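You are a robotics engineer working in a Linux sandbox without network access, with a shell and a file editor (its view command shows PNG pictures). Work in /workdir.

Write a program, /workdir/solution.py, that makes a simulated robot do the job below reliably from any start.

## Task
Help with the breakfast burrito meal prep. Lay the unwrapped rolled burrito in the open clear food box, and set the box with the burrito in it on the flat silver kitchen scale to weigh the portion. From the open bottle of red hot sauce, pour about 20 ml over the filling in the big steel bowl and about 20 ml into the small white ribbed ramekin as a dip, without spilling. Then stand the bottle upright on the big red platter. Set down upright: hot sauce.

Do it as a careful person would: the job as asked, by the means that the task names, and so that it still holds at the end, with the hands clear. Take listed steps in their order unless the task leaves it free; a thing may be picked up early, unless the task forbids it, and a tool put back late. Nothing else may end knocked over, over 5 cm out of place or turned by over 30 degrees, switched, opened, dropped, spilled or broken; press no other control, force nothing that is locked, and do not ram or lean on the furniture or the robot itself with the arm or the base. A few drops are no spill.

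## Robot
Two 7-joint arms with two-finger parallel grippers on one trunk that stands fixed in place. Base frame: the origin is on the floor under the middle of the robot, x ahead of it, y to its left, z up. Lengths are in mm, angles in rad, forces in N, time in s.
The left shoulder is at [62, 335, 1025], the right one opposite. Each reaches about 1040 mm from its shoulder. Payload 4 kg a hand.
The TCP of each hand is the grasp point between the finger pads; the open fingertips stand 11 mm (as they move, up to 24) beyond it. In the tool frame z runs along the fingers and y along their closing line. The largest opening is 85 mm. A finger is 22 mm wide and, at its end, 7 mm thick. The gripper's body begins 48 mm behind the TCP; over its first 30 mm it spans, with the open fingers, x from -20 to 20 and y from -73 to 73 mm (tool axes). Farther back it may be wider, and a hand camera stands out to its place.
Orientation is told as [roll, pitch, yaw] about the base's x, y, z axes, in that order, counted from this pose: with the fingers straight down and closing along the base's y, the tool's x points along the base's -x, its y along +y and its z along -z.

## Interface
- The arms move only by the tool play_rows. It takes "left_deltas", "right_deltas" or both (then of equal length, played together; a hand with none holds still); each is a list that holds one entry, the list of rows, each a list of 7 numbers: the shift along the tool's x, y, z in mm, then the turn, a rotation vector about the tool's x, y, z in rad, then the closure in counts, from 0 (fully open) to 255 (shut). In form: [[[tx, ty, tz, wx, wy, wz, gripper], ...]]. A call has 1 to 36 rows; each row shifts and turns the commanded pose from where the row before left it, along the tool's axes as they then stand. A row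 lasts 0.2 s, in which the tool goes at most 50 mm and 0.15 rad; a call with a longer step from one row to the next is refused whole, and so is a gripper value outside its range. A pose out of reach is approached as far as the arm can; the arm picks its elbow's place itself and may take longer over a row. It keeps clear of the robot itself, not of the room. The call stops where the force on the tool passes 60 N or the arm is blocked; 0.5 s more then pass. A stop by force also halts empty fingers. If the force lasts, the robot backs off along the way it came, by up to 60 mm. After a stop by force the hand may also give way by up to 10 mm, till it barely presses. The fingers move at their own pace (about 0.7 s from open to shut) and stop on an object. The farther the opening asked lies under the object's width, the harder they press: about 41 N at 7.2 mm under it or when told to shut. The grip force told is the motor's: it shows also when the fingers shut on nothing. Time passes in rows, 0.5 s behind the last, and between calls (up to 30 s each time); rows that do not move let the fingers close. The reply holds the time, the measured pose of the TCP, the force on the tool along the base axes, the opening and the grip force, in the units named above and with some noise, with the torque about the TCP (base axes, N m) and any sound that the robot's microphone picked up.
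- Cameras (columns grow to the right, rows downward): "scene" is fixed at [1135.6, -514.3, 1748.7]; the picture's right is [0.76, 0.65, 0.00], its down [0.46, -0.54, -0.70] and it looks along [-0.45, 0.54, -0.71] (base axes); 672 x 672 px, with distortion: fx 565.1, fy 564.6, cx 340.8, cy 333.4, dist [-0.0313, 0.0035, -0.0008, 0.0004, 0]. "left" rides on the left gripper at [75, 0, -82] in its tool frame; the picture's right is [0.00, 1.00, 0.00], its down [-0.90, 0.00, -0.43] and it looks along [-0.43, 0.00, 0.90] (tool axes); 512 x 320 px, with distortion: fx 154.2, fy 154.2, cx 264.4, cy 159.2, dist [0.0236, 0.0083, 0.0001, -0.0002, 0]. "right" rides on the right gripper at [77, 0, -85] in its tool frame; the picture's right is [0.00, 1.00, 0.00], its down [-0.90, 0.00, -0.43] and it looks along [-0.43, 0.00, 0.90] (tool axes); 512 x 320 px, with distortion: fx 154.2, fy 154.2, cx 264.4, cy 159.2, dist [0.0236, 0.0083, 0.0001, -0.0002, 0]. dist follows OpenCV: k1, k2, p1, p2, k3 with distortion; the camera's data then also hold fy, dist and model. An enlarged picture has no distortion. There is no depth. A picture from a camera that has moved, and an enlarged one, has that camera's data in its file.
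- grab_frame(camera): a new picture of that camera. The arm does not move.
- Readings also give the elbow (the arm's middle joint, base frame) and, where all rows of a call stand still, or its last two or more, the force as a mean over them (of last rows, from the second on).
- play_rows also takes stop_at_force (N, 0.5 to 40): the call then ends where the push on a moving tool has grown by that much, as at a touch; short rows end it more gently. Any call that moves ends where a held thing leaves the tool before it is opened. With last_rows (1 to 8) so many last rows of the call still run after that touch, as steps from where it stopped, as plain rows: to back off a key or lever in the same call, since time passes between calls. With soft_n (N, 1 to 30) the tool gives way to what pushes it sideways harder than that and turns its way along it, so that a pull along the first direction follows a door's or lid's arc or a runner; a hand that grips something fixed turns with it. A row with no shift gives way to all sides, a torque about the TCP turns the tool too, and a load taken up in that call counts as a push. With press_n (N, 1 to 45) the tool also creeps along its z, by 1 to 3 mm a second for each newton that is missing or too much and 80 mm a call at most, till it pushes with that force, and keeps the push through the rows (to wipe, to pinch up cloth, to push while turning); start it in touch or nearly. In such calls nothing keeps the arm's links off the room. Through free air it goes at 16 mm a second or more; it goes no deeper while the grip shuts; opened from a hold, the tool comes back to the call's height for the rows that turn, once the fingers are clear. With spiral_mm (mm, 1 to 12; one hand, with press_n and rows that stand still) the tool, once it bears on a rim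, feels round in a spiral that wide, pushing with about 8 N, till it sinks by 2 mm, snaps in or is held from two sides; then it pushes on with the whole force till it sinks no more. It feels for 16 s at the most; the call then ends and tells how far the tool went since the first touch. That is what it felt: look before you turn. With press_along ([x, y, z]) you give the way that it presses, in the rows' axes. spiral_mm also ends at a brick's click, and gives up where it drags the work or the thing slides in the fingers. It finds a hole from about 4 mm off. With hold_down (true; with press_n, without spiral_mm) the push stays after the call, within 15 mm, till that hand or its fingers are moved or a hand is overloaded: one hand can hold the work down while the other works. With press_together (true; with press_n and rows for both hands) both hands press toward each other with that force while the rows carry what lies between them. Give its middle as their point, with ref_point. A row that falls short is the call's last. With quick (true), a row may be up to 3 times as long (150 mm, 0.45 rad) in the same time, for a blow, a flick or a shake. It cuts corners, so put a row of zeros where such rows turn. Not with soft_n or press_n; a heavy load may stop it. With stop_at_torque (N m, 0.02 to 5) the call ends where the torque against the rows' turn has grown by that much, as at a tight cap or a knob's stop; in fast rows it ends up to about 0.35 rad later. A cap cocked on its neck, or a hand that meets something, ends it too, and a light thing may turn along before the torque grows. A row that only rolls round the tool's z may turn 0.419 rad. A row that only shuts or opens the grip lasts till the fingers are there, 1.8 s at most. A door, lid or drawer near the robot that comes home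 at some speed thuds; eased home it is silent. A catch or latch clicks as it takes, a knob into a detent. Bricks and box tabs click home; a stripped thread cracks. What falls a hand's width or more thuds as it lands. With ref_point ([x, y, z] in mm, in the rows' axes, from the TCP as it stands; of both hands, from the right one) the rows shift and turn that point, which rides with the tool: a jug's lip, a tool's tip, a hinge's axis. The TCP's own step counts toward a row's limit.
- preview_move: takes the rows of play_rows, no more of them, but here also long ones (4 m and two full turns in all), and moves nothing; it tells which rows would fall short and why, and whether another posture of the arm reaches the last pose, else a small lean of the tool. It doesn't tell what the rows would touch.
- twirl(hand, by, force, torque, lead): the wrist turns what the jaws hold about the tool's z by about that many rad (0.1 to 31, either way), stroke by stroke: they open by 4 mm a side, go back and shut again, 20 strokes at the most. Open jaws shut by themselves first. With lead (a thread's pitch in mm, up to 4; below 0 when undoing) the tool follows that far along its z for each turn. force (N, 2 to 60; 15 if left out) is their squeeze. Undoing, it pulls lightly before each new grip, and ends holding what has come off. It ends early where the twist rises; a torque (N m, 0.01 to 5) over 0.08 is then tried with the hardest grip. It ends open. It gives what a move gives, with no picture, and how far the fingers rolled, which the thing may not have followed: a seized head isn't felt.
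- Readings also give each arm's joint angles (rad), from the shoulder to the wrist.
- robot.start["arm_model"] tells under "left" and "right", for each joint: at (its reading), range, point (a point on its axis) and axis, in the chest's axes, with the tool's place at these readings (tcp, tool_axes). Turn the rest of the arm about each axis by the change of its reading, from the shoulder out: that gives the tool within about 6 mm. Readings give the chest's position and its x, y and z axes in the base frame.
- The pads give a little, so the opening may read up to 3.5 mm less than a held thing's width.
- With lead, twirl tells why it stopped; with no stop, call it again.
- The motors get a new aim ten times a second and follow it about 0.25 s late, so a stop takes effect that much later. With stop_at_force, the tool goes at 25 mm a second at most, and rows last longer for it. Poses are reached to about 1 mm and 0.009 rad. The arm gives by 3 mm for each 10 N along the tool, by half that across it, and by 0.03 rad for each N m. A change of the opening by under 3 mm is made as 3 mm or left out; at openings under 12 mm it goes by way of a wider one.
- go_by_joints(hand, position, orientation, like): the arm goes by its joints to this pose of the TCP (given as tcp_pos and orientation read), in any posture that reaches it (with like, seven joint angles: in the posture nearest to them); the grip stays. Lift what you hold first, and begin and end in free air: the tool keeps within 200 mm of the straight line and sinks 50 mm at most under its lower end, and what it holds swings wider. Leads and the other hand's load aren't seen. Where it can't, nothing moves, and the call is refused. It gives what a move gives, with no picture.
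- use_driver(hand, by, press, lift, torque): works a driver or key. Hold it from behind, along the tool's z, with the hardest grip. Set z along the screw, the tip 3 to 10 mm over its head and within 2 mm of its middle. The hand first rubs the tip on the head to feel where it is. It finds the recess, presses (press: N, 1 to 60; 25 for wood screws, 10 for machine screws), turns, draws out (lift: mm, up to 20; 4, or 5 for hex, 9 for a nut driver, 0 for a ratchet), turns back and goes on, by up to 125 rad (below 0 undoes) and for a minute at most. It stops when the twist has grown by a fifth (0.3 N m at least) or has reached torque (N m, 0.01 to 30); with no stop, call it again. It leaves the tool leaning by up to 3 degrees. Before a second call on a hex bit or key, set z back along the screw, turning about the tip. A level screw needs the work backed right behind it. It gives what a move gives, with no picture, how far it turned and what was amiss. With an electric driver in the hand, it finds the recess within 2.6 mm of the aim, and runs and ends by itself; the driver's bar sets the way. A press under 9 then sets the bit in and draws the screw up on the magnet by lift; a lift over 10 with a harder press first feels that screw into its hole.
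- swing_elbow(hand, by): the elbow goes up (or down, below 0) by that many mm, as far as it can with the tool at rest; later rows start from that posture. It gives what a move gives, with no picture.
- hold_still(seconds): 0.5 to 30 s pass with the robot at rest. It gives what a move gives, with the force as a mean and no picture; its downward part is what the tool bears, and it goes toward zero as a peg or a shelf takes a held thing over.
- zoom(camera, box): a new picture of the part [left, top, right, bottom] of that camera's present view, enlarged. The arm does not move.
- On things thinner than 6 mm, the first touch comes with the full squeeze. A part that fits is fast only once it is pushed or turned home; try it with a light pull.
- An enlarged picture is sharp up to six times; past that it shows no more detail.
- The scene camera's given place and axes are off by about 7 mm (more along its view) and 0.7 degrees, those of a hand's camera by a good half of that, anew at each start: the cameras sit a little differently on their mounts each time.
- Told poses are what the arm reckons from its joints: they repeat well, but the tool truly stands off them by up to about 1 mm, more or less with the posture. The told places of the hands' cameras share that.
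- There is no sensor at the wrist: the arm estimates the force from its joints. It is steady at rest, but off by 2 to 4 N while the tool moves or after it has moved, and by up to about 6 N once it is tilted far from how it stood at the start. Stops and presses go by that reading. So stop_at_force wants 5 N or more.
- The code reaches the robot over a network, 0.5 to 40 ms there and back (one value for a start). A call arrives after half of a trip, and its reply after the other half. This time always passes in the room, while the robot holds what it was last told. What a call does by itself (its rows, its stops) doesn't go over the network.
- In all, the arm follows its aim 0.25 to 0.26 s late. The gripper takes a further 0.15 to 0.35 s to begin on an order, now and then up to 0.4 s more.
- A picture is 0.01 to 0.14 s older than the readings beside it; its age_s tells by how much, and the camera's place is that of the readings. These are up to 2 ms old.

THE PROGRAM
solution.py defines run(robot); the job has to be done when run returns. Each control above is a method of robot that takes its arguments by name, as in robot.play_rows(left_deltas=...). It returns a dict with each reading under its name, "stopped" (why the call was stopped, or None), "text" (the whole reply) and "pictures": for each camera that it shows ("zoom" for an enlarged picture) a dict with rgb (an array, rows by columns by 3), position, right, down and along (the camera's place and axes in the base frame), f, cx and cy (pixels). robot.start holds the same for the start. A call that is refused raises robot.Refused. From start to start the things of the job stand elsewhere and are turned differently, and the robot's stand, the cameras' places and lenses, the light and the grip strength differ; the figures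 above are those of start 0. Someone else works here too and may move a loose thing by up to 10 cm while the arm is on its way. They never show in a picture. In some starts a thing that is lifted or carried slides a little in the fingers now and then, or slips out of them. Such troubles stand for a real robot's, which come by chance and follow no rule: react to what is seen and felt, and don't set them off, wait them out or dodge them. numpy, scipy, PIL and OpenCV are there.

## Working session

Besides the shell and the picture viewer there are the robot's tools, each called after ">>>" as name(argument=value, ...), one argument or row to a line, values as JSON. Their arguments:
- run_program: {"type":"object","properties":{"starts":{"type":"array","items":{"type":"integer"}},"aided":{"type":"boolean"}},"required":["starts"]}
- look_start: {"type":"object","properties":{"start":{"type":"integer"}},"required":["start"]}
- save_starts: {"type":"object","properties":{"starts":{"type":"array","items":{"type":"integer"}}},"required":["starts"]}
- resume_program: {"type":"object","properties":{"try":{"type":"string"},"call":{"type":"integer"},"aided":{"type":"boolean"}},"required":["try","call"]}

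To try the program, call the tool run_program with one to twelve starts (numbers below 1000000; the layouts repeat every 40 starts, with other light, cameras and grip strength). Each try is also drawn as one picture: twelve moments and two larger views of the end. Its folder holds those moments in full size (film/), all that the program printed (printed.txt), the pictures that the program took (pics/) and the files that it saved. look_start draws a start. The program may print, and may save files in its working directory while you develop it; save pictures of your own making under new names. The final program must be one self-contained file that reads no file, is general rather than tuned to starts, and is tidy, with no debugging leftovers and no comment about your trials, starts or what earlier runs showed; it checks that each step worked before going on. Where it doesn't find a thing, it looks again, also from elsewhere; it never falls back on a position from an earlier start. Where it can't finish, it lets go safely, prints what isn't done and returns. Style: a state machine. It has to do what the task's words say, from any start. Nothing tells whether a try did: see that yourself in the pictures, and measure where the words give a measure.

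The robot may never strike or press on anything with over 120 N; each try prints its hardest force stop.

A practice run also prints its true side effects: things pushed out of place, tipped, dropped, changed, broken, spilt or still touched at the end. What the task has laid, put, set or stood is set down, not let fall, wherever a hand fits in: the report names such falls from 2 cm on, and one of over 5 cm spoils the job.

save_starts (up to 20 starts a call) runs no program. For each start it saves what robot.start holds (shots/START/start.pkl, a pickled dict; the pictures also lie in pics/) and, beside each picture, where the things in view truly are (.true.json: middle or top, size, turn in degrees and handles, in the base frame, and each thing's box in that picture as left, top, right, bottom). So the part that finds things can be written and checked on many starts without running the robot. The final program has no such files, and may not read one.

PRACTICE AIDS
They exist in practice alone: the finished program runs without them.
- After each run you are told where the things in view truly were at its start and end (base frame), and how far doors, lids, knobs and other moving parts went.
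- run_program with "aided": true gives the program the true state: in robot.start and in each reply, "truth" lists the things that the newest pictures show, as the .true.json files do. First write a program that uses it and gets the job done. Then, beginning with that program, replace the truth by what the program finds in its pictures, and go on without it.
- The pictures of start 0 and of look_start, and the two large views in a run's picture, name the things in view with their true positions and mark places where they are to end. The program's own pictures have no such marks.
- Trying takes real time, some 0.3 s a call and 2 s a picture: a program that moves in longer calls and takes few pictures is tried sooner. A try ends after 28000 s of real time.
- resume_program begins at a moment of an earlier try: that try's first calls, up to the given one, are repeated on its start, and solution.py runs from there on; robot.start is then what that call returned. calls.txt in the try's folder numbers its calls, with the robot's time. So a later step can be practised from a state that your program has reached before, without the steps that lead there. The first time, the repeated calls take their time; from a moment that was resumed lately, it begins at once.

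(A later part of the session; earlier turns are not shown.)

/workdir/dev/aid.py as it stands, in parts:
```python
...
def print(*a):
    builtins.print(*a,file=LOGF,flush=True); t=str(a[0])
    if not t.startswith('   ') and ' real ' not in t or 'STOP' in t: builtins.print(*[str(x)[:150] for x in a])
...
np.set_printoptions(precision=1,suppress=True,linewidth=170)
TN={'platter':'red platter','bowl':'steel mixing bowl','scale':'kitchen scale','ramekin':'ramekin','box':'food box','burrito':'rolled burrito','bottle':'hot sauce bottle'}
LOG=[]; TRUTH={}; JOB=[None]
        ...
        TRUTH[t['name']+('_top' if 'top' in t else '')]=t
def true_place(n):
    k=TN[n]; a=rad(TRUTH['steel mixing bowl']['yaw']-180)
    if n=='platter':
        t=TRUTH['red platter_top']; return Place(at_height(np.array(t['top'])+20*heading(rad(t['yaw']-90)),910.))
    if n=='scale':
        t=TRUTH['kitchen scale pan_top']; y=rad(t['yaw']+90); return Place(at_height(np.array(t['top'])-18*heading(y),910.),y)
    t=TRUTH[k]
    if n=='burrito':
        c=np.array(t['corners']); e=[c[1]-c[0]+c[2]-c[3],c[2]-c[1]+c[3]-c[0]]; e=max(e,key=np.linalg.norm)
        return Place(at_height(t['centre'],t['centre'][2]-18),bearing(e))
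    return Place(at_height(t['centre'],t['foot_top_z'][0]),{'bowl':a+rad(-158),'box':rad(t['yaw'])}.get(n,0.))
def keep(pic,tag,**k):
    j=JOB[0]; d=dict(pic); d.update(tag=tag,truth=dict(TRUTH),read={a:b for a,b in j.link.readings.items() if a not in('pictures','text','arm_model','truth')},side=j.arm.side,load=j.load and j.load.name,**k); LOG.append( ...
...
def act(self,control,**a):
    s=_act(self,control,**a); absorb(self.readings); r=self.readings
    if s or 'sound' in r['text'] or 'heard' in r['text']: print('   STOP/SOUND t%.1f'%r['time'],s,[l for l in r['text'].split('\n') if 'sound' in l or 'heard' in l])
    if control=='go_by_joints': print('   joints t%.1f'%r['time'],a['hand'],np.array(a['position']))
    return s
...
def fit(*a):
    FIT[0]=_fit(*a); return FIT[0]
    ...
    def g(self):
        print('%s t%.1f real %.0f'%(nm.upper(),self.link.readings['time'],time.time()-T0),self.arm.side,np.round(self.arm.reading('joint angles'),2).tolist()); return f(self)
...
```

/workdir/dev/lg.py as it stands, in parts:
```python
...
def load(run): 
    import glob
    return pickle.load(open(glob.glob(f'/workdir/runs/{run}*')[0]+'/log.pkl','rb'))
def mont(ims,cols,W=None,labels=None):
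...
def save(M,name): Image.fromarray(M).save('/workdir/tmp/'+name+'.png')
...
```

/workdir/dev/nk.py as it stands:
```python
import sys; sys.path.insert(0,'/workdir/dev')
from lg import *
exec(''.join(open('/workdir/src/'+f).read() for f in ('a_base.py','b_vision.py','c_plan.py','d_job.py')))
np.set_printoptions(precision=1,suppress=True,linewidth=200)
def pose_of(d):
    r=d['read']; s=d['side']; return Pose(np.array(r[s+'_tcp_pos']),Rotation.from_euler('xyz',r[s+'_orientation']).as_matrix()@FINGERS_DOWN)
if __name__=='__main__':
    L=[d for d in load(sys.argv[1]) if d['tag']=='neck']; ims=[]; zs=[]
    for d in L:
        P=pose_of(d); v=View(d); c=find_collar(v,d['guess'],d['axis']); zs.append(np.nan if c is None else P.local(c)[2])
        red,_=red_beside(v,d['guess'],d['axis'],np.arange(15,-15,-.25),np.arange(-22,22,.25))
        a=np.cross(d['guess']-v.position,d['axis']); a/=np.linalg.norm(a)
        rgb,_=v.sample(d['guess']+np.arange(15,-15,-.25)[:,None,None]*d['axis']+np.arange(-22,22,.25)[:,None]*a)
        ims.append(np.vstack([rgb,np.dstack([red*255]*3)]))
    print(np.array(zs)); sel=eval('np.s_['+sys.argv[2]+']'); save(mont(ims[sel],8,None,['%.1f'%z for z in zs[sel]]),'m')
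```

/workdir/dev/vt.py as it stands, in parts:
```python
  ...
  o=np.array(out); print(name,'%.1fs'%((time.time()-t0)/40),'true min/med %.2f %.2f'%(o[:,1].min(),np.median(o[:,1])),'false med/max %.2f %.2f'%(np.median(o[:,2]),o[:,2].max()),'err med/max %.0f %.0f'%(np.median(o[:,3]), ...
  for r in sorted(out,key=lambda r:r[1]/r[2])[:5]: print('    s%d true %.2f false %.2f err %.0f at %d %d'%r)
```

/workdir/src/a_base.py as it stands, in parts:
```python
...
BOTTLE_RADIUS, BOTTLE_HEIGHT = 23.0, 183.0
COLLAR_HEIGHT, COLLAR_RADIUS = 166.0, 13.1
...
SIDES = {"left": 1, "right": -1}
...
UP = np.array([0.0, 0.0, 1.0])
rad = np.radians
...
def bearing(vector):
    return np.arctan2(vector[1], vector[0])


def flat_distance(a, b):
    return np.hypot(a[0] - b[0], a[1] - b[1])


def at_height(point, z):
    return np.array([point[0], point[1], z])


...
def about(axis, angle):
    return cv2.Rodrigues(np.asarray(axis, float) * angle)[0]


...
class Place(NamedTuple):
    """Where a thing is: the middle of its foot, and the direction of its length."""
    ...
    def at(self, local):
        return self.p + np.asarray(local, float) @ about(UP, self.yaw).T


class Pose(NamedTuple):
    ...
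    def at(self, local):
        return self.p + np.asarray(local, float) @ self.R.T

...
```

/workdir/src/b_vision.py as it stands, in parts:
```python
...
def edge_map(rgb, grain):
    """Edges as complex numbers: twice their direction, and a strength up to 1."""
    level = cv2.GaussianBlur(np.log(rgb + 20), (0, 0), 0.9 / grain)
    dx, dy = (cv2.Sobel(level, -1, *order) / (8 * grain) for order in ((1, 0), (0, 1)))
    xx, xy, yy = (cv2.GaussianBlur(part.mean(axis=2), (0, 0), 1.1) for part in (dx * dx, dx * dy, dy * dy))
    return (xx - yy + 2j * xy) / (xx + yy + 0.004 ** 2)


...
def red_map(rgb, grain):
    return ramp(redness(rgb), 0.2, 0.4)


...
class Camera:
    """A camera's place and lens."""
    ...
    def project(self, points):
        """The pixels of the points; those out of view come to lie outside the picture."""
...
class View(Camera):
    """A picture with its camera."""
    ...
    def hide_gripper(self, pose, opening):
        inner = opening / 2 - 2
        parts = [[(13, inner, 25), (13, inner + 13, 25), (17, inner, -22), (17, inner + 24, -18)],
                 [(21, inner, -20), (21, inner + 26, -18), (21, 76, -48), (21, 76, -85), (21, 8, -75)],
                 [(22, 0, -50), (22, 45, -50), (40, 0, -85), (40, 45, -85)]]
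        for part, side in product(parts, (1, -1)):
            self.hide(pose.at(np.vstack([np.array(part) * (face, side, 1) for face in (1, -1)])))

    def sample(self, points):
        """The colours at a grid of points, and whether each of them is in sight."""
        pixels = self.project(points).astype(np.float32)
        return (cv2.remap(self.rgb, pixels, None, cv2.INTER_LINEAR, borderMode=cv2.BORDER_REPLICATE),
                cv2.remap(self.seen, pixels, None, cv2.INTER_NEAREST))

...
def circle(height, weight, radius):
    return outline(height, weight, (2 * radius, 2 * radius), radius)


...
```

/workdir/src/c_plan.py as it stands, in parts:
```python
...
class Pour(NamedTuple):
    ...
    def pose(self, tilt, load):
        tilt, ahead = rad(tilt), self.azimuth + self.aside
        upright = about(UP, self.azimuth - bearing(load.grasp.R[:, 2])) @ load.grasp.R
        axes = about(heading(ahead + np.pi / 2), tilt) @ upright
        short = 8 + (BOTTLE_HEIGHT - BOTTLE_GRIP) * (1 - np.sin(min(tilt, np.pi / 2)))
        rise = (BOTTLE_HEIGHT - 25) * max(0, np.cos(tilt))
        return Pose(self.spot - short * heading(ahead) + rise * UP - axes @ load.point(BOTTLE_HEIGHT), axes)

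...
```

```bash
cd /workdir; f(){ echo "== $1"; sed -n "$2" runs/015_start$1/log.txt | cut -c1-135; }; f 0 '/^STAGE_BOX t/,/^TAKE_BURR/p'|head -20; f 0 '/^STAND_BOTTLE t/,$p'|head -14; f 1 '/^STAGE_BOX t/,/^TAKE_BURR/p'; f 2 '/^LAY_BURRITO t/,/^RECOVER/p'; f 12 '/^TAKE_BURRITO t/,/^TAKE_BOX/p';  f 17 '/^TAKE_BOTTLE t/,/^RECOVER/p' | head -9; grep -h neck runs/015_start{0,1,6,12}/log.txt | cut -c1-120
```

```text
== 0
STAGE_BOX t46.2 real 84 left [-0.24, 0.96, -0.3, 0.77, 0.36, 0.74, -0.36]
   STOP/SOUND t51.8 stopped in row 24 (left hand): the held thing left the tool; the commanded pose is now the measured one []
STAGE_BOX: the left arm stopped: stopped in row 24 (left hand): the held thing left the tool; the commanded pose is now the measured on
RECOVER t51.8 real 98 left [0.24, 0.33, -0.28, 1.87, 0.51, 0.27, -0.7]
TAKE_BOX t55.2 real 106 left [0.08, 0.15, -0.44, 1.9, 0.31, 0.41, -0.51]
   sight t56.9 burrito False score 0.87 err [-3.  0.  0.] 2.0
   sight t59.6 platter True score 0.92 err [-2. -3.  0.] 0.0
   sight t61.3 box True score 0.83 err [-2.5 -0.5  0. ] 0.0
   sight t64.3 box True score 0.77 err [0. 3. 0.] -1.0
STAGE_BOX t72.7 real 147 left [0.14, 0.51, -0.46, 1.45, 0.31, 0.87, -0.54]
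   sight t81.5 box True score 0.78 err [-0.8  2.1  0. ] 0.0
TAKE_BURRITO t81.5 real 170 left [0.01, 0.4, -0.58, 1.44, 0.23, 0.99, -0.36]
== 0
STAND_BOTTLE t206.7 real 485 right [0.63, 1.04, 0.01, 1.18, 0.12, -0.84, -0.12]
   neck t210.2 tilt 0.32 [50.1 -8.4 -2. ] gap 34.0 w 44.2 true [62.3 -0.4 15. ] tilt 24
   neck t217.3 tilt 0.00 None w 85.1 true [53.  -0.6 84.2] tilt 0
STAND_BOTTLE: the bottle is not seen standing where it was set down
RECOVER t219.5 real 514 right [0.58, 0.24, 0.04, 2.37, 0.0, -0.98, -0.02]
TAKE_BOTTLE t219.5 real 514 right [0.58, 0.24, 0.04, 2.37, 0.0, -0.98, -0.02]
   joints t225.9 right [ 501.6  -66.2 1200. ]
   sight t227.2 bottle False score 0.34 err [  -4. -106.    0.] 0.0
   joints t232.5 right [ 564.9  -26.3 1200. ]
   sight t234.0 bottle False score 0.23 err [-24.  42.   0.] 0.0
   neck t236.2 tilt 0.00 [80.2 -7.4 23.6] gap 59.8 w 85.1 true [82.4  0.8 47.9] tilt 0
TAKE_BOTTLE: the bottle is not before the fingers
RECOVER t236.2 real 543 right [0.53, 0.51, -0.0, 2.34, 0.01, -1.02, 0.0]
== 1
STAGE_BOX t44.8 real 80 left [-0.18, 1.08, -0.38, 0.72, 0.43, 0.42, -0.26]
   STOP/SOUND t53.9 stopped in row 7 (left hand): the force on the tool changed by as much as was asked; the commanded pose now lies on
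STAGE_BOX: something is under the box
RECOVER t53.9 real 100 left [0.83, 0.43, 0.45, 2.11, 0.14, -0.34, -0.48]
   STOP/SOUND t62.8 stopped in row 8 (left hand): the force on the tool changed by as much as was asked; the commanded pose now lies on
TAKE_BOX t66.0 real 127 left [-0.22, 0.88, -0.35, 1.06, 0.48, 0.3, -0.37]
   sight t70.0 burrito False score 0.86 err [-4.  5.  0.] 2.0
   sight t72.5 platter True score 0.94 err [0. 1. 0.] 0.0
   sight t76.2 box True score 0.59 err [0. 1. 0.] 1.0
   sight t79.2 box True score 0.62 err [0. 1. 0.] 0.0
STAGE_BOX t87.6 real 171 left [-0.18, 1.08, -0.41, 0.72, 0.46, 0.44, -0.27]
   sight t100.3 box True score 0.89 err [1.6 1.6 0. ] 0.0
TAKE_BURRITO t100.3 real 205 left [1.05, 0.19, 0.63, 2.24, 0.07, -0.21, -0.35]
== 2
LAY_BURRITO t73.7 real 171 right [-0.55, 0.68, -0.4, 1.21, -0.06, 1.32, 1.69]
   sight t80.0 box True score 0.64 err [ 2. -3.  0.] 4.0
   sight t88.8 box True score 0.81 err [-4. -2.  0.] 3.0
   sight t88.8 burrito False score 0.51 err [11. -5. -1.] 1.0
TAKE_BOX t88.8 real 235 right [-0.4, -0.03, -0.26, 1.85, 0.13, 1.02, -0.44]
   sight t93.2 scale True score 0.88 err [-1.  3.  0.] 1.0
   sight t96.9 box True score 0.83 err [ 3. -2.  0.] 3.0
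TAKE_BOX: a move was refused: it found no way there; nothing moved
RECOVER t99.1 real 260 right [-0.33, -0.67, -0.01, 2.0, -0.07, 1.09, 0.09]
== 12
TAKE_BURRITO t54.4 real 100 left [0.78, -0.06, 0.93, 1.92, -0.04, 0.89, -0.11]
   sight t57.1 burrito False score 0.77 err [-3.  1.  0.] 1.0
   sight t61.4 burrito False score 0.79 err [-5. -1.  0.] 0.0
   STOP/SOUND t72.1 stopped in row 1 (left hand): the held thing left the tool; the commanded pose is now the measured one []
LAY_BURRITO t73.8 real 161 left [2.08, -0.56, 2.07, 1.72, 0.54, 0.87, -0.04]
   sight t78.2 box True score 0.60 err [  1. -11.   0.] 1.0
   sight t87.2 box True score 0.73 err [1. 2. 0.] -1.0
   sight t87.2 burrito False score 0.54 err [  0. -10.  -2.] 2.1
TAKE_BOX t87.2 real 216 left [2.12, -0.68, 1.6, 1.52, 0.46, 1.36, 0.78]
== 17
TAKE_BOTTLE t118.0 real 277 left [0.19, 0.36, 0.1, 1.34, 0.12, 1.25, -0.12]
   sight t121.2 ramekin True score 0.92 err [-2.  2.  0.] 0.0
   sight t123.9 bowl True score 0.77 err [3. 5. 0.] 4.0
   sight t127.7 bottle True score 0.71 err [-52. 126.   0.] 0.0
   joints t133.0 left [ 591.3 -211.3 1200. ]
   sight t134.5 bottle False score 0.18 err [ 4. -1.  0.] 0.0
   neck t136.8 tilt 0.00 None w 85.1 true [83.9  0.  48. ] tilt 0
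TAKE_BOTTLE: the bottle is not before the fingers
   neck t176.5 tilt 0.00 [81.  -6.  48.6] gap 38.8 w 85.1 true [82.9  0.8 47.6] tilt 0
   neck t183.0 tilt 0.00 [ 82.5  -6.9 -19.8] gap 8.0 w 45.1 true [ 84.7  -1.  -21.3] tilt 0
   neck t185.4 tilt 0.18 [55.7 -7.3 -7.2] gap 59.8 w 44.5 true [ 64.2  -0.3 -15.8] tilt 0
   neck t192.5 tilt 44.96 [55.2 -8.6 -5.7] gap 44.0 w 44.5 true [65.1  0.2 -8. ] tilt 43
   neck t202.6 tilt 45.13 [51.4 -6.6 10.6] gap 52.8 w 44.5 true [65.6  0.6 -7.9] tilt 44
   neck t210.2 tilt 0.32 [50.1 -8.4 -2. ] gap 34.0 w 44.2 true [62.3 -0.4 15. ] tilt 24
   neck t217.3 tilt 0.00 None w 85.1 true [53.  -0.6 84.2] tilt 0
   neck t236.2 tilt 0.00 [80.2 -7.4 23.6] gap 59.8 w 85.1 true [82.4  0.8 47.9] tilt 0
   neck t252.5 tilt 0.00 [80.2 -7.7 23.3] gap 59.8 w 85.1 true [83.   0.1 47.5] tilt 0
   neck t189.4 tilt 0.00 [76.7 -1.5 50.5] gap 59.8 w 85.1 true [82.3  0.1 47.3] tilt 0
   neck t195.7 tilt 0.00 [ 77.4  -1.9 -19.1] gap 53.8 w 44.9 true [ 83.7   0.9 -22.6] tilt 0
   neck t197.2 tilt 0.19 [ 76.9  -1.9 -17.8] gap 52.8 w 44.9 true [ 82.8   0.6 -22.7] tilt 0
   neck t204.3 tilt 44.69 [ 77.2  -2.3 -18.6] gap 53.2 w 44.6 true [ 83.8   0.3 -23.4] tilt 45
   neck t213.6 tilt 45.08 [ 75.8  -2.3 -14.4] gap 27.2 w 43.9 true [ 80.6  -0.1 -23. ] tilt 46
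   neck t221.3 tilt 0.23 [ 77.6  -1.2 -10.2] gap 41.0 w 43.9 true [ 81.3   1.1 -18.8] tilt 4
   neck t229.6 tilt 0.00 [75.1 -0.9 48.3] gap 38.2 w 85.1 true [79.9  0.3 45.8] tilt 0
   neck t148.9 tilt 0.00 [71.3  2.3 57.5] gap 59.8 w 85.2 true [83.1 -1.  48.6] tilt 0
   neck t154.9 tilt 0.00 [ 70.2   4.  -13.1] gap 50.8 w 45.6 true [ 83.9   0.6 -21.6] tilt 1
   neck t156.4 tilt 0.18 [ 70.5   3.2 -13.4] gap 50.5 w 45.6 true [ 84.    0.3 -21. ] tilt 1
   neck t163.1 tilt 45.14 [ 69.2   4.1 -13.7] gap 50.2 w 45.6 true [ 83.6   0.5 -21.2] tilt 45
   neck t172.2 tilt 0.15 [ 71.1   4.7 -20.6] gap 20.8 w 44.8 true [ 83.3  -0.  -20.8] tilt 0
   neck t180.3 tilt 0.00 [61.7  2.8 50.2] gap 59.8 w 85.2 true [76.9 -1.  34. ] tilt 0
   neck t209.6 tilt 0.00 [82.7  0.1 45.8] gap 36.5 w 85.2 true [82.  -0.2 48. ] tilt 0
   neck t216.0 tilt 0.00 [ 82.    1.2 -25.1] gap 22.5 w 45.6 true [ 82.9   0.6 -21.4] tilt 0
   neck t218.3 tilt 0.10 [ 82.1   1.4 -23.3] gap 25.0 w 45.6 true [ 81.7   0.9 -21.5] tilt 0
   neck t224.7 tilt 45.04 [ 82.2   2.  -21.4] gap 53.8 w 45.6 true [ 81.4   0.7 -22.3] tilt 45
   neck t233.0 tilt 0.08 [ 80.1   1.2 -27. ] gap 31.0 w 44.8 true [ 81.3   1.2 -22.9] tilt 1
   neck t240.6 tilt 0.00 [82.   1.8 45.2] gap 36.8 w 85.2 true [81.5  1.4 47.3] tilt 0
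   neck t155.9 tilt 0.00 [89.1  2.7 38.4] gap 59.8 w 85.3 true [83.9 -0.1 47.8] tilt 0
   neck t162.5 tilt 0.00 [ 89.4   2.7 -29.7] gap 55.0 w 44.9 true [ 84.1   0.2 -21.6] tilt 0
   neck t164.1 tilt 0.24 [ 89.7   2.7 -29.4] gap 55.8 w 44.9 true [ 83.7   0.6 -20.8] tilt 0
   neck t172.4 tilt 44.85 [ 88.8   1.5 -30.5] gap 58.0 w 43.9 true [ 83.9   0.  -21. ] tilt 45
   neck t182.1 tilt 45.20 [ 88.9   2.  -29.3] gap 51.2 w 43.9 true [ 83.3   0.3 -20.7] tilt 45
   neck t191.2 tilt 0.12 [ 85.4   2.2 -31.3] gap 37.0 w 43.9 true [ 80.6   0.1 -20.3] tilt 1
   neck t198.2 tilt 0.00 [84.7  2.4 39.1] gap 38.0 w 85.3 true [80.4 -0.  49.2] tilt 0
```

```bash
cd /workdir; python - <<'E'
import sys; sys.path.insert(0,'dev')
from lg import *
ims=[];lab=[]
for s,sel in ((0,(-3,-2)),(17,(0,)),(1,(0,-1)),(6,(0,5,6)),(12,(0,))):
    L=[d for d in load('015_start%d/'%s) if d['tag']=='neck']
    for i in sel: ims.append(L[i]['rgb']); lab.append('s%d t%.0f'%(s,L[i]['read']['time']))
save(mont(ims,3,440,lab),'m')
E
```

```text
Traceback (most recent call last):
  File "<stdin>", line 5, in <module>
  File "/workdir/dev/lg.py", line 6, in load
    return pickle.load(open(glob.glob(f'/workdir/runs/{run}*')[0]+'/log.pkl','rb'))
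                       ~~~~^^^^^^^^^^^^^^^^^^^^^^^^^^^^^^^^^^^^^^^^^^^^^^^^^^^^^^^
NotADirectoryError: [Errno 20] Not a directory: '/workdir/runs/015_start0/log.txt/log.pkl'
```

View /workdir/tmp/m.png

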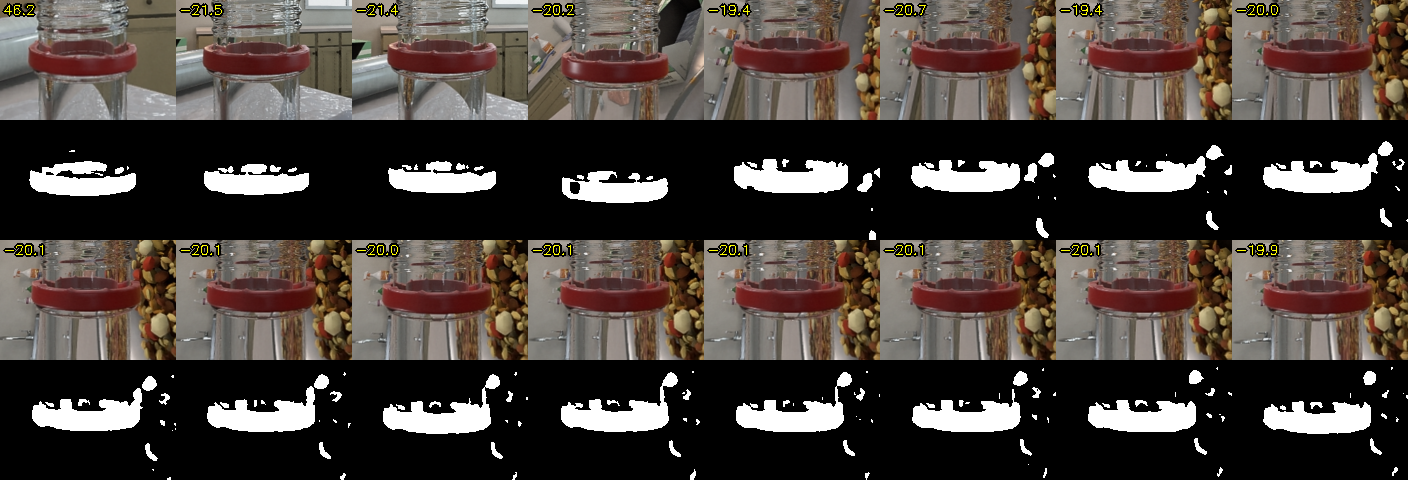

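```bash
cd /workdir; sed -i "s|glob.glob(f'/workdir/runs/{run}\*')\[0\]+'/log.pkl'|sorted(glob.glob(f'/workdir/runs/{run}*'),key=len)[0]+'/log.pkl'|" dev/lg.py; python - <<'E'
import sys; sys.path.insert(0,'dev')
from lg import *
ims=[];lab=[]
for s,sel in ((0,(1,2,3,4,5,6,7)),(17,(0,)),(1,(4,)),(6,(1,4,5))):
    L=[d for d in load('015_start%d'%s) if d['tag']=='neck']
    for i in sel: ims.append(L[i]['rgb']); lab.append('s%d t%.0f'%(s,L[i]['read']['time']))
save(mont(ims,4,384,lab),'m')
E
```

```text
(no output)
```

View /workdir/tmp/m.png

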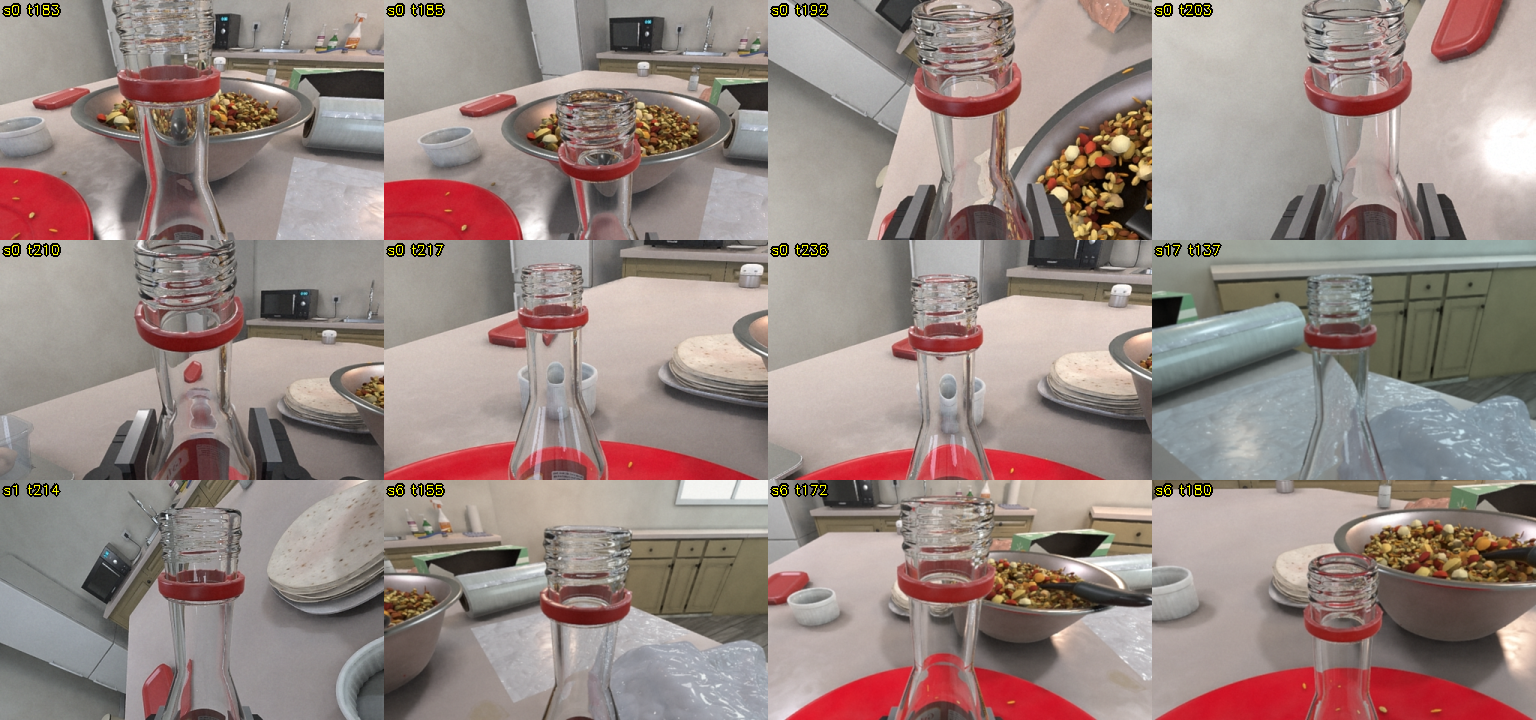

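```bash
cd /workdir; python - <<'E'
import sys; sys.path.insert(0,'dev')
from nk import *
import common
ims=[];lab=[]
def crop(d,P,S=5):
    v=Camera(d); c=v.project(P.at([0,52,-5])); k=v.lens['f']/154
    w,h=40*k,40*k; M=np.array([[S/k,0,-(c[0]-w)*S/k],[0,S/k,-(c[1]-h)*S/k]])
    im=cv2.warpAffine(np.asarray(d['rgb']),M,(80*S,80*S),flags=cv2.INTER_CUBIC); im=(255*(im/255.)**.6).astype(np.uint8)
    for x in (11,-11):
        for y in (42.5,49.5):
            for z in (11,-26):
                u=v.project(P.at([x,y,z]))@M[:,:2].T+M[:,2]; cv2.circle(im,tuple(int(a) for a in u),2,(255,255,0) if z>0 else (0,255,255),-1)
    return im
L=load('014_start4')
for i in (3,5,9): ims.append(crop(L[i],pose_of(L[i]))); lab.append('s4')
d=[d for d in L if d.get('name')=='platter'][0]; ims.append(crop(d,pose_of(d))); lab.append('platter')
for s,h in ((4,'left'),(6,'right'),(12,'left'),(17,'left')):
    st,_=common.load(s); ims.append(crop(st['pictures'][h],pose_of({'read':st,'side':h}))); lab.append('%d %s'%(s,h))
save(mont(ims,4,None,lab),'m')
d=[d for d in load('015_start17') if d['tag']=='neck'][0]; print(d['rgb'][136:141,250:256].mean((0,1)), d['rgb'][30:60,20:80].mean((0,1)))
E
```

```text
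[101.7  35.5  35.2] [134.  136.1 125. ]
```

View /workdir/tmp/m.png

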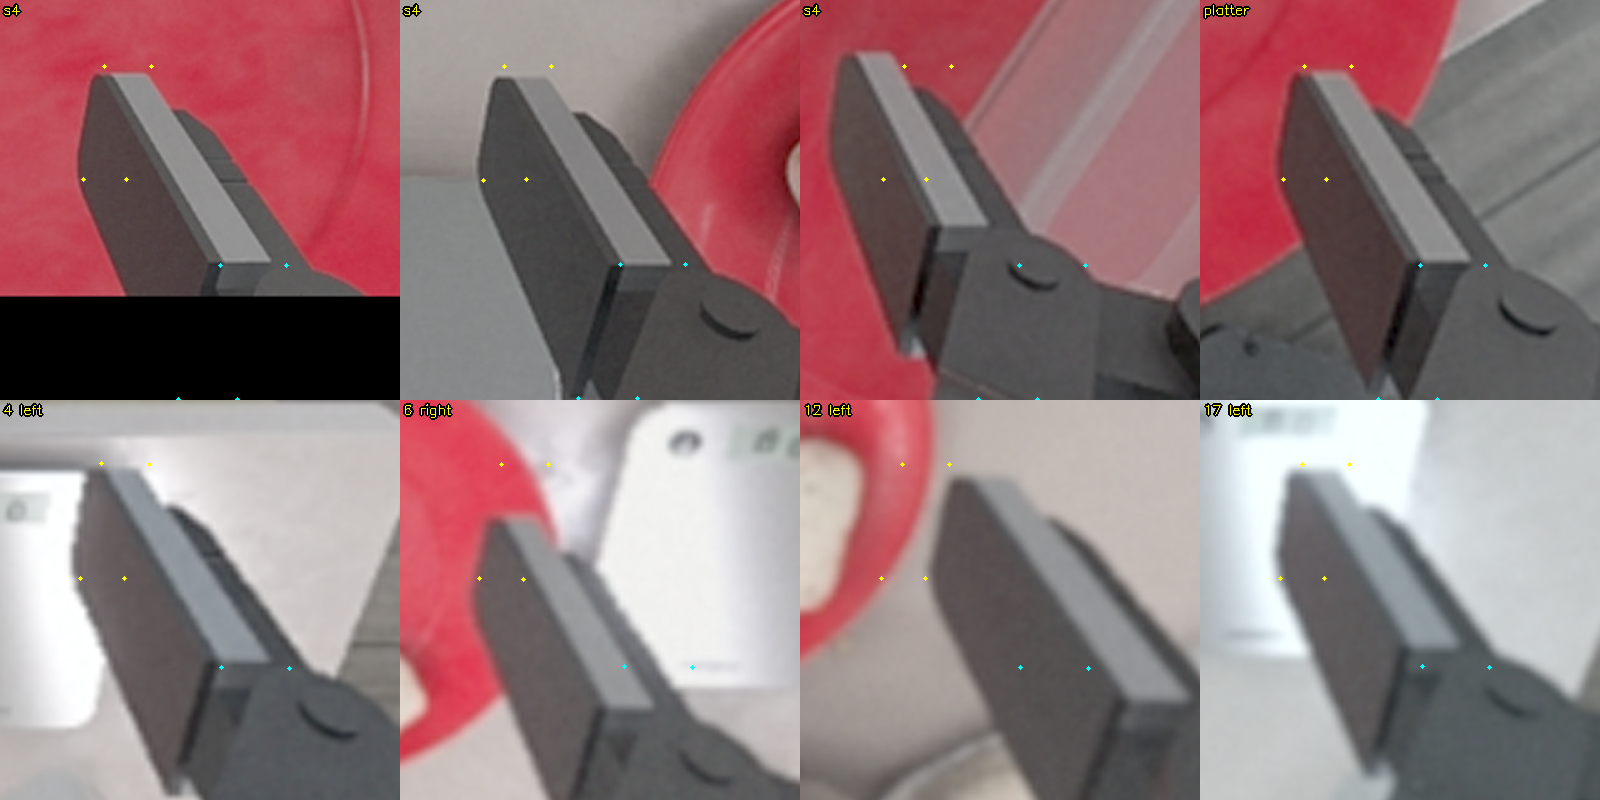

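```bash
cd /workdir; cat > dev/cal.py <<'E'
from nk import *
import common,time
PAD_TOP,PAD_INNER,PAD_OUTER,PAD_ROOT=11.0,43.6,49.6,-26.0
def mount_error(view, pose, out=None):
    run, across = np.arange(PAD_ROOT + 2, 0, 2.0), np.linspace(PAD_INNER + 1, PAD_OUTER - 1, 8)
    edges = ([(PAD_INNER, z, 1, 0) for z in run] + [(PAD_OUTER, z, -1, 0) for z in run] + [(y, PAD_ROOT, 0, 1) for y in across])
    light, dark = (np.array([pose.at((PAD_TOP, side * (y + step * dy), z + step * dz)) for y, z, dy, dz in edges for side in (1, -1)]) for step in (0.7, -0.7))
    best = np.zeros(3)
    for step, count in ((1.0, 17), (0.25, 5)):
        shifts = best + step * np.array(list(product(range(-count, count + 1), repeat=3)))
        pairs = [np.concatenate([view.sample(points - part[:, None] @ pose.R.T)[0].sum(axis=2) for part in np.array_split(shifts, 4)]) for points in (light, dark)]
        contrast = np.tanh(2*np.log((pairs[0] + 10) / (pairs[1] + 10))).mean(axis=1)
        best = shifts[contrast.argmax()]
    return best,contrast.max()
if __name__=='__main__':
    R={}
    for s in range(40):
        st,_=common.load(s)
        for h in SIDES:
            t0=time.time(); R[s,h]=mount_error(View(st['pictures'][h]),pose_of({'read':st,'side':h}))
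    A=np.array([r[0] for r in R.values()]); print('mean',A.mean(0),'sd',A.std(0),'max',np.abs(A).max(0),'t',time.time()-t0); print(np.sort([r[1] for r in R.values()])[[0,1,2,5,40,79]]*100)
    for k,c in {(0,'right'):(-2.2,-5.9,1.5),(1,'left'):(-6.3,-2.8,3.5),(4,'left'):(-1.7,-1.8,-.6),(6,'right'):(-13.7,3.4,8.5),(6,'left'):(-.9,.6,-3.7),(12,'left'):(5.3,2.5,-8.1)}.items(): print(k,R[k][0],R[k][0]+c)
    L=load('014_start4')
    for d in L:
        if d['tag']=='sight' and d['read']['left_width']>84 and d['name'] in('platter','scale','box','bottle'): print(d['name'],mount_error(View(d),pose_of(d)))
E
cd dev; python cal.py
```

```text
mean [-0.5 -0.1  1.8] sd [3.2 2.7 4.6] max [ 9.5  7.  12.5] t 0.8202433586120605
[80.1 80.2 81.  82.5 89.3 92.7]
(0, 'right') [ 2.2  5.2 -0.8] [ 0.  -0.7  0.8]
(1, 'left') [ 3.2  0.8 -1.5] [-3. -2.  2.]
(4, 'left') [-1.5  2.2  0.8] [-3.2  0.4  0.2]
(6, 'right') [ 9.5 -0.2 -3.2] [-4.2  3.1  5.2]
(6, 'left') [-3.2 -2.5  1.5] [-4.2 -1.9 -2.2]
(12, 'left') [-6.8 -2.2  9.2] [-1.5  0.2  1.2]
platter (array([-1. ,  1.8,  0.5]), np.float32(0.9294269))
box (array([-1. ,  1.8,  1. ]), np.float32(0.9392689))
scale (array([-1.2,  1.8,  0.5]), np.float32(0.9398377))
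box (array([-1. ,  1.8,  0.5]), np.float32(0.9242794))
bottle (array([-1.2,  1.8, -2. ]), np.float32(0.7083038))
bottle (array([-1.,  2.,  0.]), np.float32(0.8970916))
bottle (array([-0.8,  1.5, -2. ]), np.float32(0.7071054))
platter (array([-1. ,  1.5,  0.8]), np.float32(0.9170347))
scale (array([-1.5,  2.2,  1.2]), np.float32(0.93620396))
box (array([-1. ,  2. ,  0.5]), np.float32(0.9349213))
```

```bash
cd /workdir; cat > dev/ev.py <<'E'
from nk import *
import common,glob,os,time
import cal
TN={'platter':'red platter','bowl':'steel mixing bowl','scale':'kitchen scale','ramekin':'ramekin','box':'food box','burrito':'rolled burrito','bottle':'hot sauce bottle'}
src=open('/workdir/dev/aid.py').read(); exec(src[src.index('def true_place'):src.index('def keep')])
def truth(d,n):
    global TRUTH
    TRUTH=d['truth']; return true_place('burrito' if n=='portion' else n)
def runs(pat): return sorted(r for p in pat.split(',') for r in glob.glob('/workdir/runs/%s*'%p) if os.path.exists(r+'/log.pkl'))
def entries(pat):
    for r in runs(pat):
        s=int(r.split('start')[1]); L=pickle.load(open(r+'/log.pkl','rb')); sh={}
        if s<40 and r<'/workdir/runs/016':
            st,_=common.load(s); sh={h:cal.mount_error(View(st['pictures'][h]),pose_of({'read':st,'side':h}))[0] for h in SIDES}
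        for d in L:
            d['start']=s; d['run']=os.path.basename(r)
            if d['tag']!='survey' and sh: d['position0']=d['position']; d['position']=np.array(d['position'])+pose_of(d).R@sh[d['side']]
            yield d
def view_of(d):
    v=View(d); v.hide_gripper(pose_of(d),d['read'][d['side']+'_width']); return v
if __name__=='__main__':
    E={}
    for d in entries(sys.argv[1]):
        if d['tag']!='sight' or d['name'] not in sys.argv[2].split(',') or d['load']: continue
        n=d['name']; t=truth(d,n); g=Place(at_height(t.p,d['guess'][0][2]),t.yaw); P=pose_of(d); o=[]
        for pos in ('position0','position'):
            sc,pl=fit(view_of({**d,'position':d[pos]}),n,g,25); e=pl.p-g.p; a=bearing(P.R[:,2]); o+=[*(e@about(UP,a))[:2]]
        if sc>.5: E.setdefault(n,[]).append(o+[sc])
    for n,A in E.items(): A=np.array(A); print(n,len(A),'mean',A.mean(0),'sd',A.std(0),'max',np.abs(A).max(0))
E
cd dev; time python ev.py 014,015 box,scale,ramekin,burrito,platter,bowl
```

```text
burrito 28 mean [-0.8  1.6 -1.   2.2  0.8] sd [5.2 3.3 5.6 2.1 0.1] max [14.  10.  13.   5.8  0.9]
platter 13 mean [2.7 0.2 1.4 1.1 0.9] sd [2.9 3.  1.3 1.8 0. ] max [8.  4.5 3.6 4.1 1. ]
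box 54 mean [2.  1.6 1.8 1.8 0.7] sd [3.2 2.7 2.1 2.7 0.1] max [13.6  8.1  8.5  7.7  0.9]
scale 14 mean [0.9 1.7 0.1 2.3 0.9] sd [3.4 1.6 1.5 1.9 0. ] max [7.  4.1 2.7 5.  0.9]
ramekin 10 mean [-2.2  0.6 -2.6  0.7  0.9] sd [2.9 2.7 1.1 2.4 0. ] max [9.2 5.7 4.7 5.6 0.9]
bowl 9 mean [-1.   4.3  0.2  4.3  0.8] sd [6.5 3.6 1.3 2.  0. ] max [17.7  7.4  2.3  6.4  0.8]
real	2m37.244s
user	2m34.489s
sys	0m2.529s
```

```bash
cd /workdir; cat > dev/bt.py <<'E'
from ev import *
def arc(radius, height, span):
    angles = rad(np.linspace(-span, span, 9))
    return np.c_[radius * np.cos(angles), radius * np.sin(angles), 0 * angles + height]

def flank(radius, low, high):
    return np.array([[0, radius, z] for z in np.linspace(low, high, 7)])

def bottle_scores(view, feet, dbg=False):
    facing = (view.position - feet) * (1, 1, 0)
    facing /= np.linalg.norm(facing, axis=-1, keepdims=True) + 1e-9
    axes = np.stack([facing, np.cross(UP, facing), 0 * facing + UP], 1)
    red, edges = red_map(view.rgb, 1), edge_map(view.rgb, 0.6)

    def share(cue, curve):
        pixels = view.project(feet[:, None] + curve @ axes)
        column, row = np.moveaxis(np.clip(pixels + 1.5, 0, view.size + 1).astype(int), -1, 0)
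        seen, values = np.pad(view.seen, 1)[row, column], np.pad(cue, 1)[row, column]
        if cue is edges:
            values = -(values * np.exp(-2j * bearing(np.gradient(pixels, axis=1).T).T)).real
        return np.clip((values * seen).mean(axis=1) / np.maximum(0.6, seen.mean(axis=1)), 0, 1)

    body = share(red, np.vstack([arc(BOTTLE_RADIUS, z, 55) for z in (12, 28, 44)]))
    collar = share(red, arc(COLLAR_RADIUS, COLLAR_HEIGHT, 75))
    sides = [share(edges, flank(side * BOTTLE_RADIUS, 10, 85)) for side in (1, -1)]
    neck = [share(edges, flank(side * 9.7, 137, 160)) for side in (1, -1)]
    mouth = share(edges, arc(11, BOTTLE_HEIGHT, 160))
    ring = share(edges, arc(COLLAR_RADIUS, COLLAR_HEIGHT-3, 75))
    if dbg: return np.array([body,collar,*sides,*neck,mouth,ring]).T
    return np.prod([1 - w + w * v for w, v in ((.9,body),(.8,collar),(.6,sides[0]),(.6,sides[1]),(.4,neck[0]),(.4,neck[1]),(.6,mouth),(.5,ring))], axis=0)**.5

def grid(c,r,g):
    x,y=np.meshgrid(*[np.arange(-r,r+.1,g)]*2); return c+np.c_[x.ravel(),y.ravel(),0*x.ravel()]
if __name__=='__main__':
    ims=[];lab=[]; seen=set()
    for d in entries(sys.argv[1]):
        if d.get('name')!='bottle' and d['tag']!='survey': continue
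        t=truth(d,'bottle'); v=View(d) if d['tag']=='survey' else view_of(d); u=v.project(t.p+UP*90)
        key=(d['run'],*np.round(v.position/10))
        if (u<0).any() or (u>v.size).any() or key in seen: continue
        seen.add(key)
        t0=time.time(); F=grid(t.p,150,2); S=bottle_scores(v,F); near=np.linalg.norm(F-t.p,axis=1)<20
        b=F[near][S[near].argmax()]; print(d['start'],d['tag'][:2],'%.0f'%d['read']['time'],'el %.0f'%np.degrees(np.arctan2(v.position[2]-1000,flat_distance(v.position,t.p))),'true %.2f false %.2f'%(S[near].max(),S[~near].max()),(b-t.p)[:2],(bottle_scores(v,b[None],1)[0]*100).astype(int))
    print(time.time()-t0)
E
cd dev; python bt.py 014,015; python - <<'E'
from ev import *
for r in runs('012,014,015'):
    L=pickle.load(open(r+'/log.pkl','rb')); last={}
    for d in L:
        for k in ('steel mixing bowl','ramekin','kitchen scale pan_top','red platter_top','food box','hot sauce bottle','rolled burrito'):
            t=d['truth'].get(k)
            if not t: continue
            p=np.array(t.get('centre',t.get('top')))
            if k in last and np.linalg.norm(p-last[k])>15 and (k in('steel mixing bowl','ramekin','kitchen scale pan_top','red platter_top') or d['read']['time']<50 or k=='hot sauce bottle' and not d['load'] and d['tag']=='sight'): print(r[-11:],k,d['read']['time'],last[k],p)
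            last[k]=p
E
```

```text
4 su 24 el 31 true 0.24 false 0.16 [ 0. -4.] [82 64 70 29 55  0 20 53]
4 su 24 el 72 true 0.25 false 0.41 [2. 0.] [42 80 28 41 50 65 70 47]
4 si 136 el 63 true 0.42 false 0.32 [0. 0.] [86 72 91 63 31 21 63 76]
4 si 147 el 58 true 0.45 false 0.15 [0. 0.] [88 83 91 86  0 19 60 93]
4 si 260 el 65 true 0.45 false 0.34 [0. 2.] [ 95 100  78  74   0  51  55  59]
0 su 24 el 57 true 0.32 false 0.28 [-10.  -4.] [74 93 69 81  0 18 29 63]
0 su 24 el 62 true 0.30 false 0.40 [ 0. 10.] [62 82 61 42 24 60 51 55]
0 si 158 el 63 true 0.33 false 0.27 [-2. -2.] [68 73 82 44 26 24 57 72]
0 si 174 el 59 true 0.32 false 0.20 [2. 2.] [69 85 69 73  2 15 32 89]
0 si 227 el 60 true 0.44 false 0.35 [2. 4.] [ 68 100  75  72  40  21  67  76]
0 si 234 el 59 true 0.42 false 0.26 [-8. -4.] [ 99 100  79  67  62  46  58   0]
0 si 244 el 63 true 0.43 false 0.35 [2. 4.] [ 68 100  92  76  24  26  67  61]
1 su 24 el 30 true 0.16 false 0.31 [ 6. 18.] [81 14 50 63 66  0 24 25]
1 su 24 el 72 true 0.44 false 0.37 [6. 0.] [86 66 80 66 56 56 60 66]
1 si 180 el 63 true 0.34 false 0.37 [ 0. -2.] [65 61 83 73 46  0 61 75]
1 si 187 el 58 true 0.40 false 0.15 [ 2. -2.] [65 84 86 79 24  0 69 87]
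1 si 239 el 64 true 0.44 false 0.34 [2. 0.] [74 97 77 75  0 39 81 69]
12 su 20 el 64 true 0.27 false 0.29 [ 4. 10.] [66 81 36 43 18 61 67 26]
12 su 20 el 60 true 0.36 false 0.45 [8. 2.] [88 79 79 88 13 44 18 61]
12 si 146 el 62 true 0.43 false 0.30 [0. 0.] [74 72 90 75 54 41 46 76]
12 si 154 el 59 true 0.43 false 0.17 [2. 0.] [86 77 90 74 58  0 46 87]
12 si 212 el 61 true 0.46 false 0.34 [0. 0.] [75 98 58 89 23 37 72 77]
17 su 24 el 38 true 0.20 false 0.22 [18.  2.] [70 53 46 18 65  0 22 72]
17 su 24 el 74 true 0.32 false 0.37 [ 4. -2.] [49 85 58 75 37 34 63 54]
17 si 128 el 63 true 0.33 false 0.25 [2. 0.] [77 69 58 50 54 28 56 58]
17 si 134 el 58 true 0.38 false 0.11 [2. 0.] [88 49 83 83  0 38 62 90]
17 si 158 el 58 true 0.39 false 0.12 [2. 0.] [88 51 82 84 13 34 59 91]
17 si 183 el 58 true 0.39 false 0.11 [ 2. -2.] [83 69 86 57 34  0 72 85]
2 su 21 el 35 true 0.18 false 0.18 [-18.  -8.] [88 17 66 66  0  0 24 63]
2 su 21 el 75 true 0.25 false 0.40 [2. 0.] [31 68 78 53 69 45 61 27]
6 su 24 el 39 true 0.29 false 0.18 [4. 8.] [70 81 47 69 41  0 31 75]
6 su 24 el 63 true 0.33 false 0.45 [-10.  -2.] [51 59 87 67 33 70 52 69]
6 si 138 el 64 true 0.38 false 0.34 [ 0. -4.] [48 89 81 78 19 27 73 82]
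6 si 147 el 59 true 0.37 false 0.17 [ 0. -4.] [52 89 82 77  0 32 67 86]
6 si 195 el 65 true 0.50 false 0.44 [ 4. -4.] [88 87 94 86 51  0 71 73]
6 si 207 el 58 true 0.42 false 0.26 [-8. 12.] [100  99  58  75  57  58  63   0]
6 si 249 el 62 true 0.40 false 0.29 [4. 2.] [71 94 67 69  0 47 72 76]
0.28251171112060547
/012_start4 hot sauce bottle 203.0 [ 952.  -29. 1100.] [ 682. -247. 1001.]
/012_start4 hot sauce bottle 272.3 [ 952.  -30. 1100.] [ 686. -246. 1001.]
/012_start4 hot sauce bottle 308.2 [ 688. -244. 1022.] [ 689. -245. 1001.]
/012_start4 hot sauce bottle 378.0 [ 956.  -32. 1098.] [ 691. -244. 1001.]
/012_start4 hot sauce bottle 442.5 [ 950.  -30. 1086.] [ 694. -244. 1001.]
/012_start4 hot sauce bottle 512.8 [ 953.  -31. 1098.] [ 694. -242. 1001.]
/012_start4 hot sauce bottle 581.1 [ 954.  -30. 1100.] [ 693. -238. 1001.]
```

```bash
cd /workdir/dev; cat > bt2.py <<'E'
from bt import *
ims=[];lab=[]
for d in entries('015'):
    if (d['start'],round(d['read']['time'])) not in ((1,24),(1,180),(6,195),(6,207),(12,20),(0,234)) or d['tag']=='neck' or d['rgb'].shape[0]>400: continue
    t=truth(d,'bottle'); v=View(d) if d['tag']=='survey' else view_of(d); u=v.project(t.p+UP*90)
    if (u<0).any() or (u>v.size).any(): continue
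    F=grid(t.p,150,2); S=bottle_scores(v,F); near=np.linalg.norm(F-t.p,axis=1)<20
    im=cv2.resize(d['rgb'],None,fx=2,fy=2,interpolation=cv2.INTER_CUBIC)
    for m,col in ((near,(0,255,0)),(~near,(0,255,255))):
        b=F[m][S[m].argmax()]; f=(v.position-b)*(1,1,0); f/=np.linalg.norm(f); A=np.array([f,np.cross(UP,f),UP])
        for c in (arc(13.1,166,75),arc(11,183,160),flank(23,10,85),flank(-23,10,85),flank(9.7,137,160),flank(-9.7,137,160)):
            for p in v.project(b+c@A): cv2.circle(im,tuple((p*2+.5).astype(int).tolist()),1,col,-1)
    x,y=np.clip((u*2).astype(int)-(250,200),0,(524,240)); ims.append(im[y:y+400,x:x+500]); lab.append('%d %d'%(d['start'],d['read']['time']))
save(mont(ims[:6],3,None,lab),'m')
E
python bt2.py
```

```text
(no output)
```

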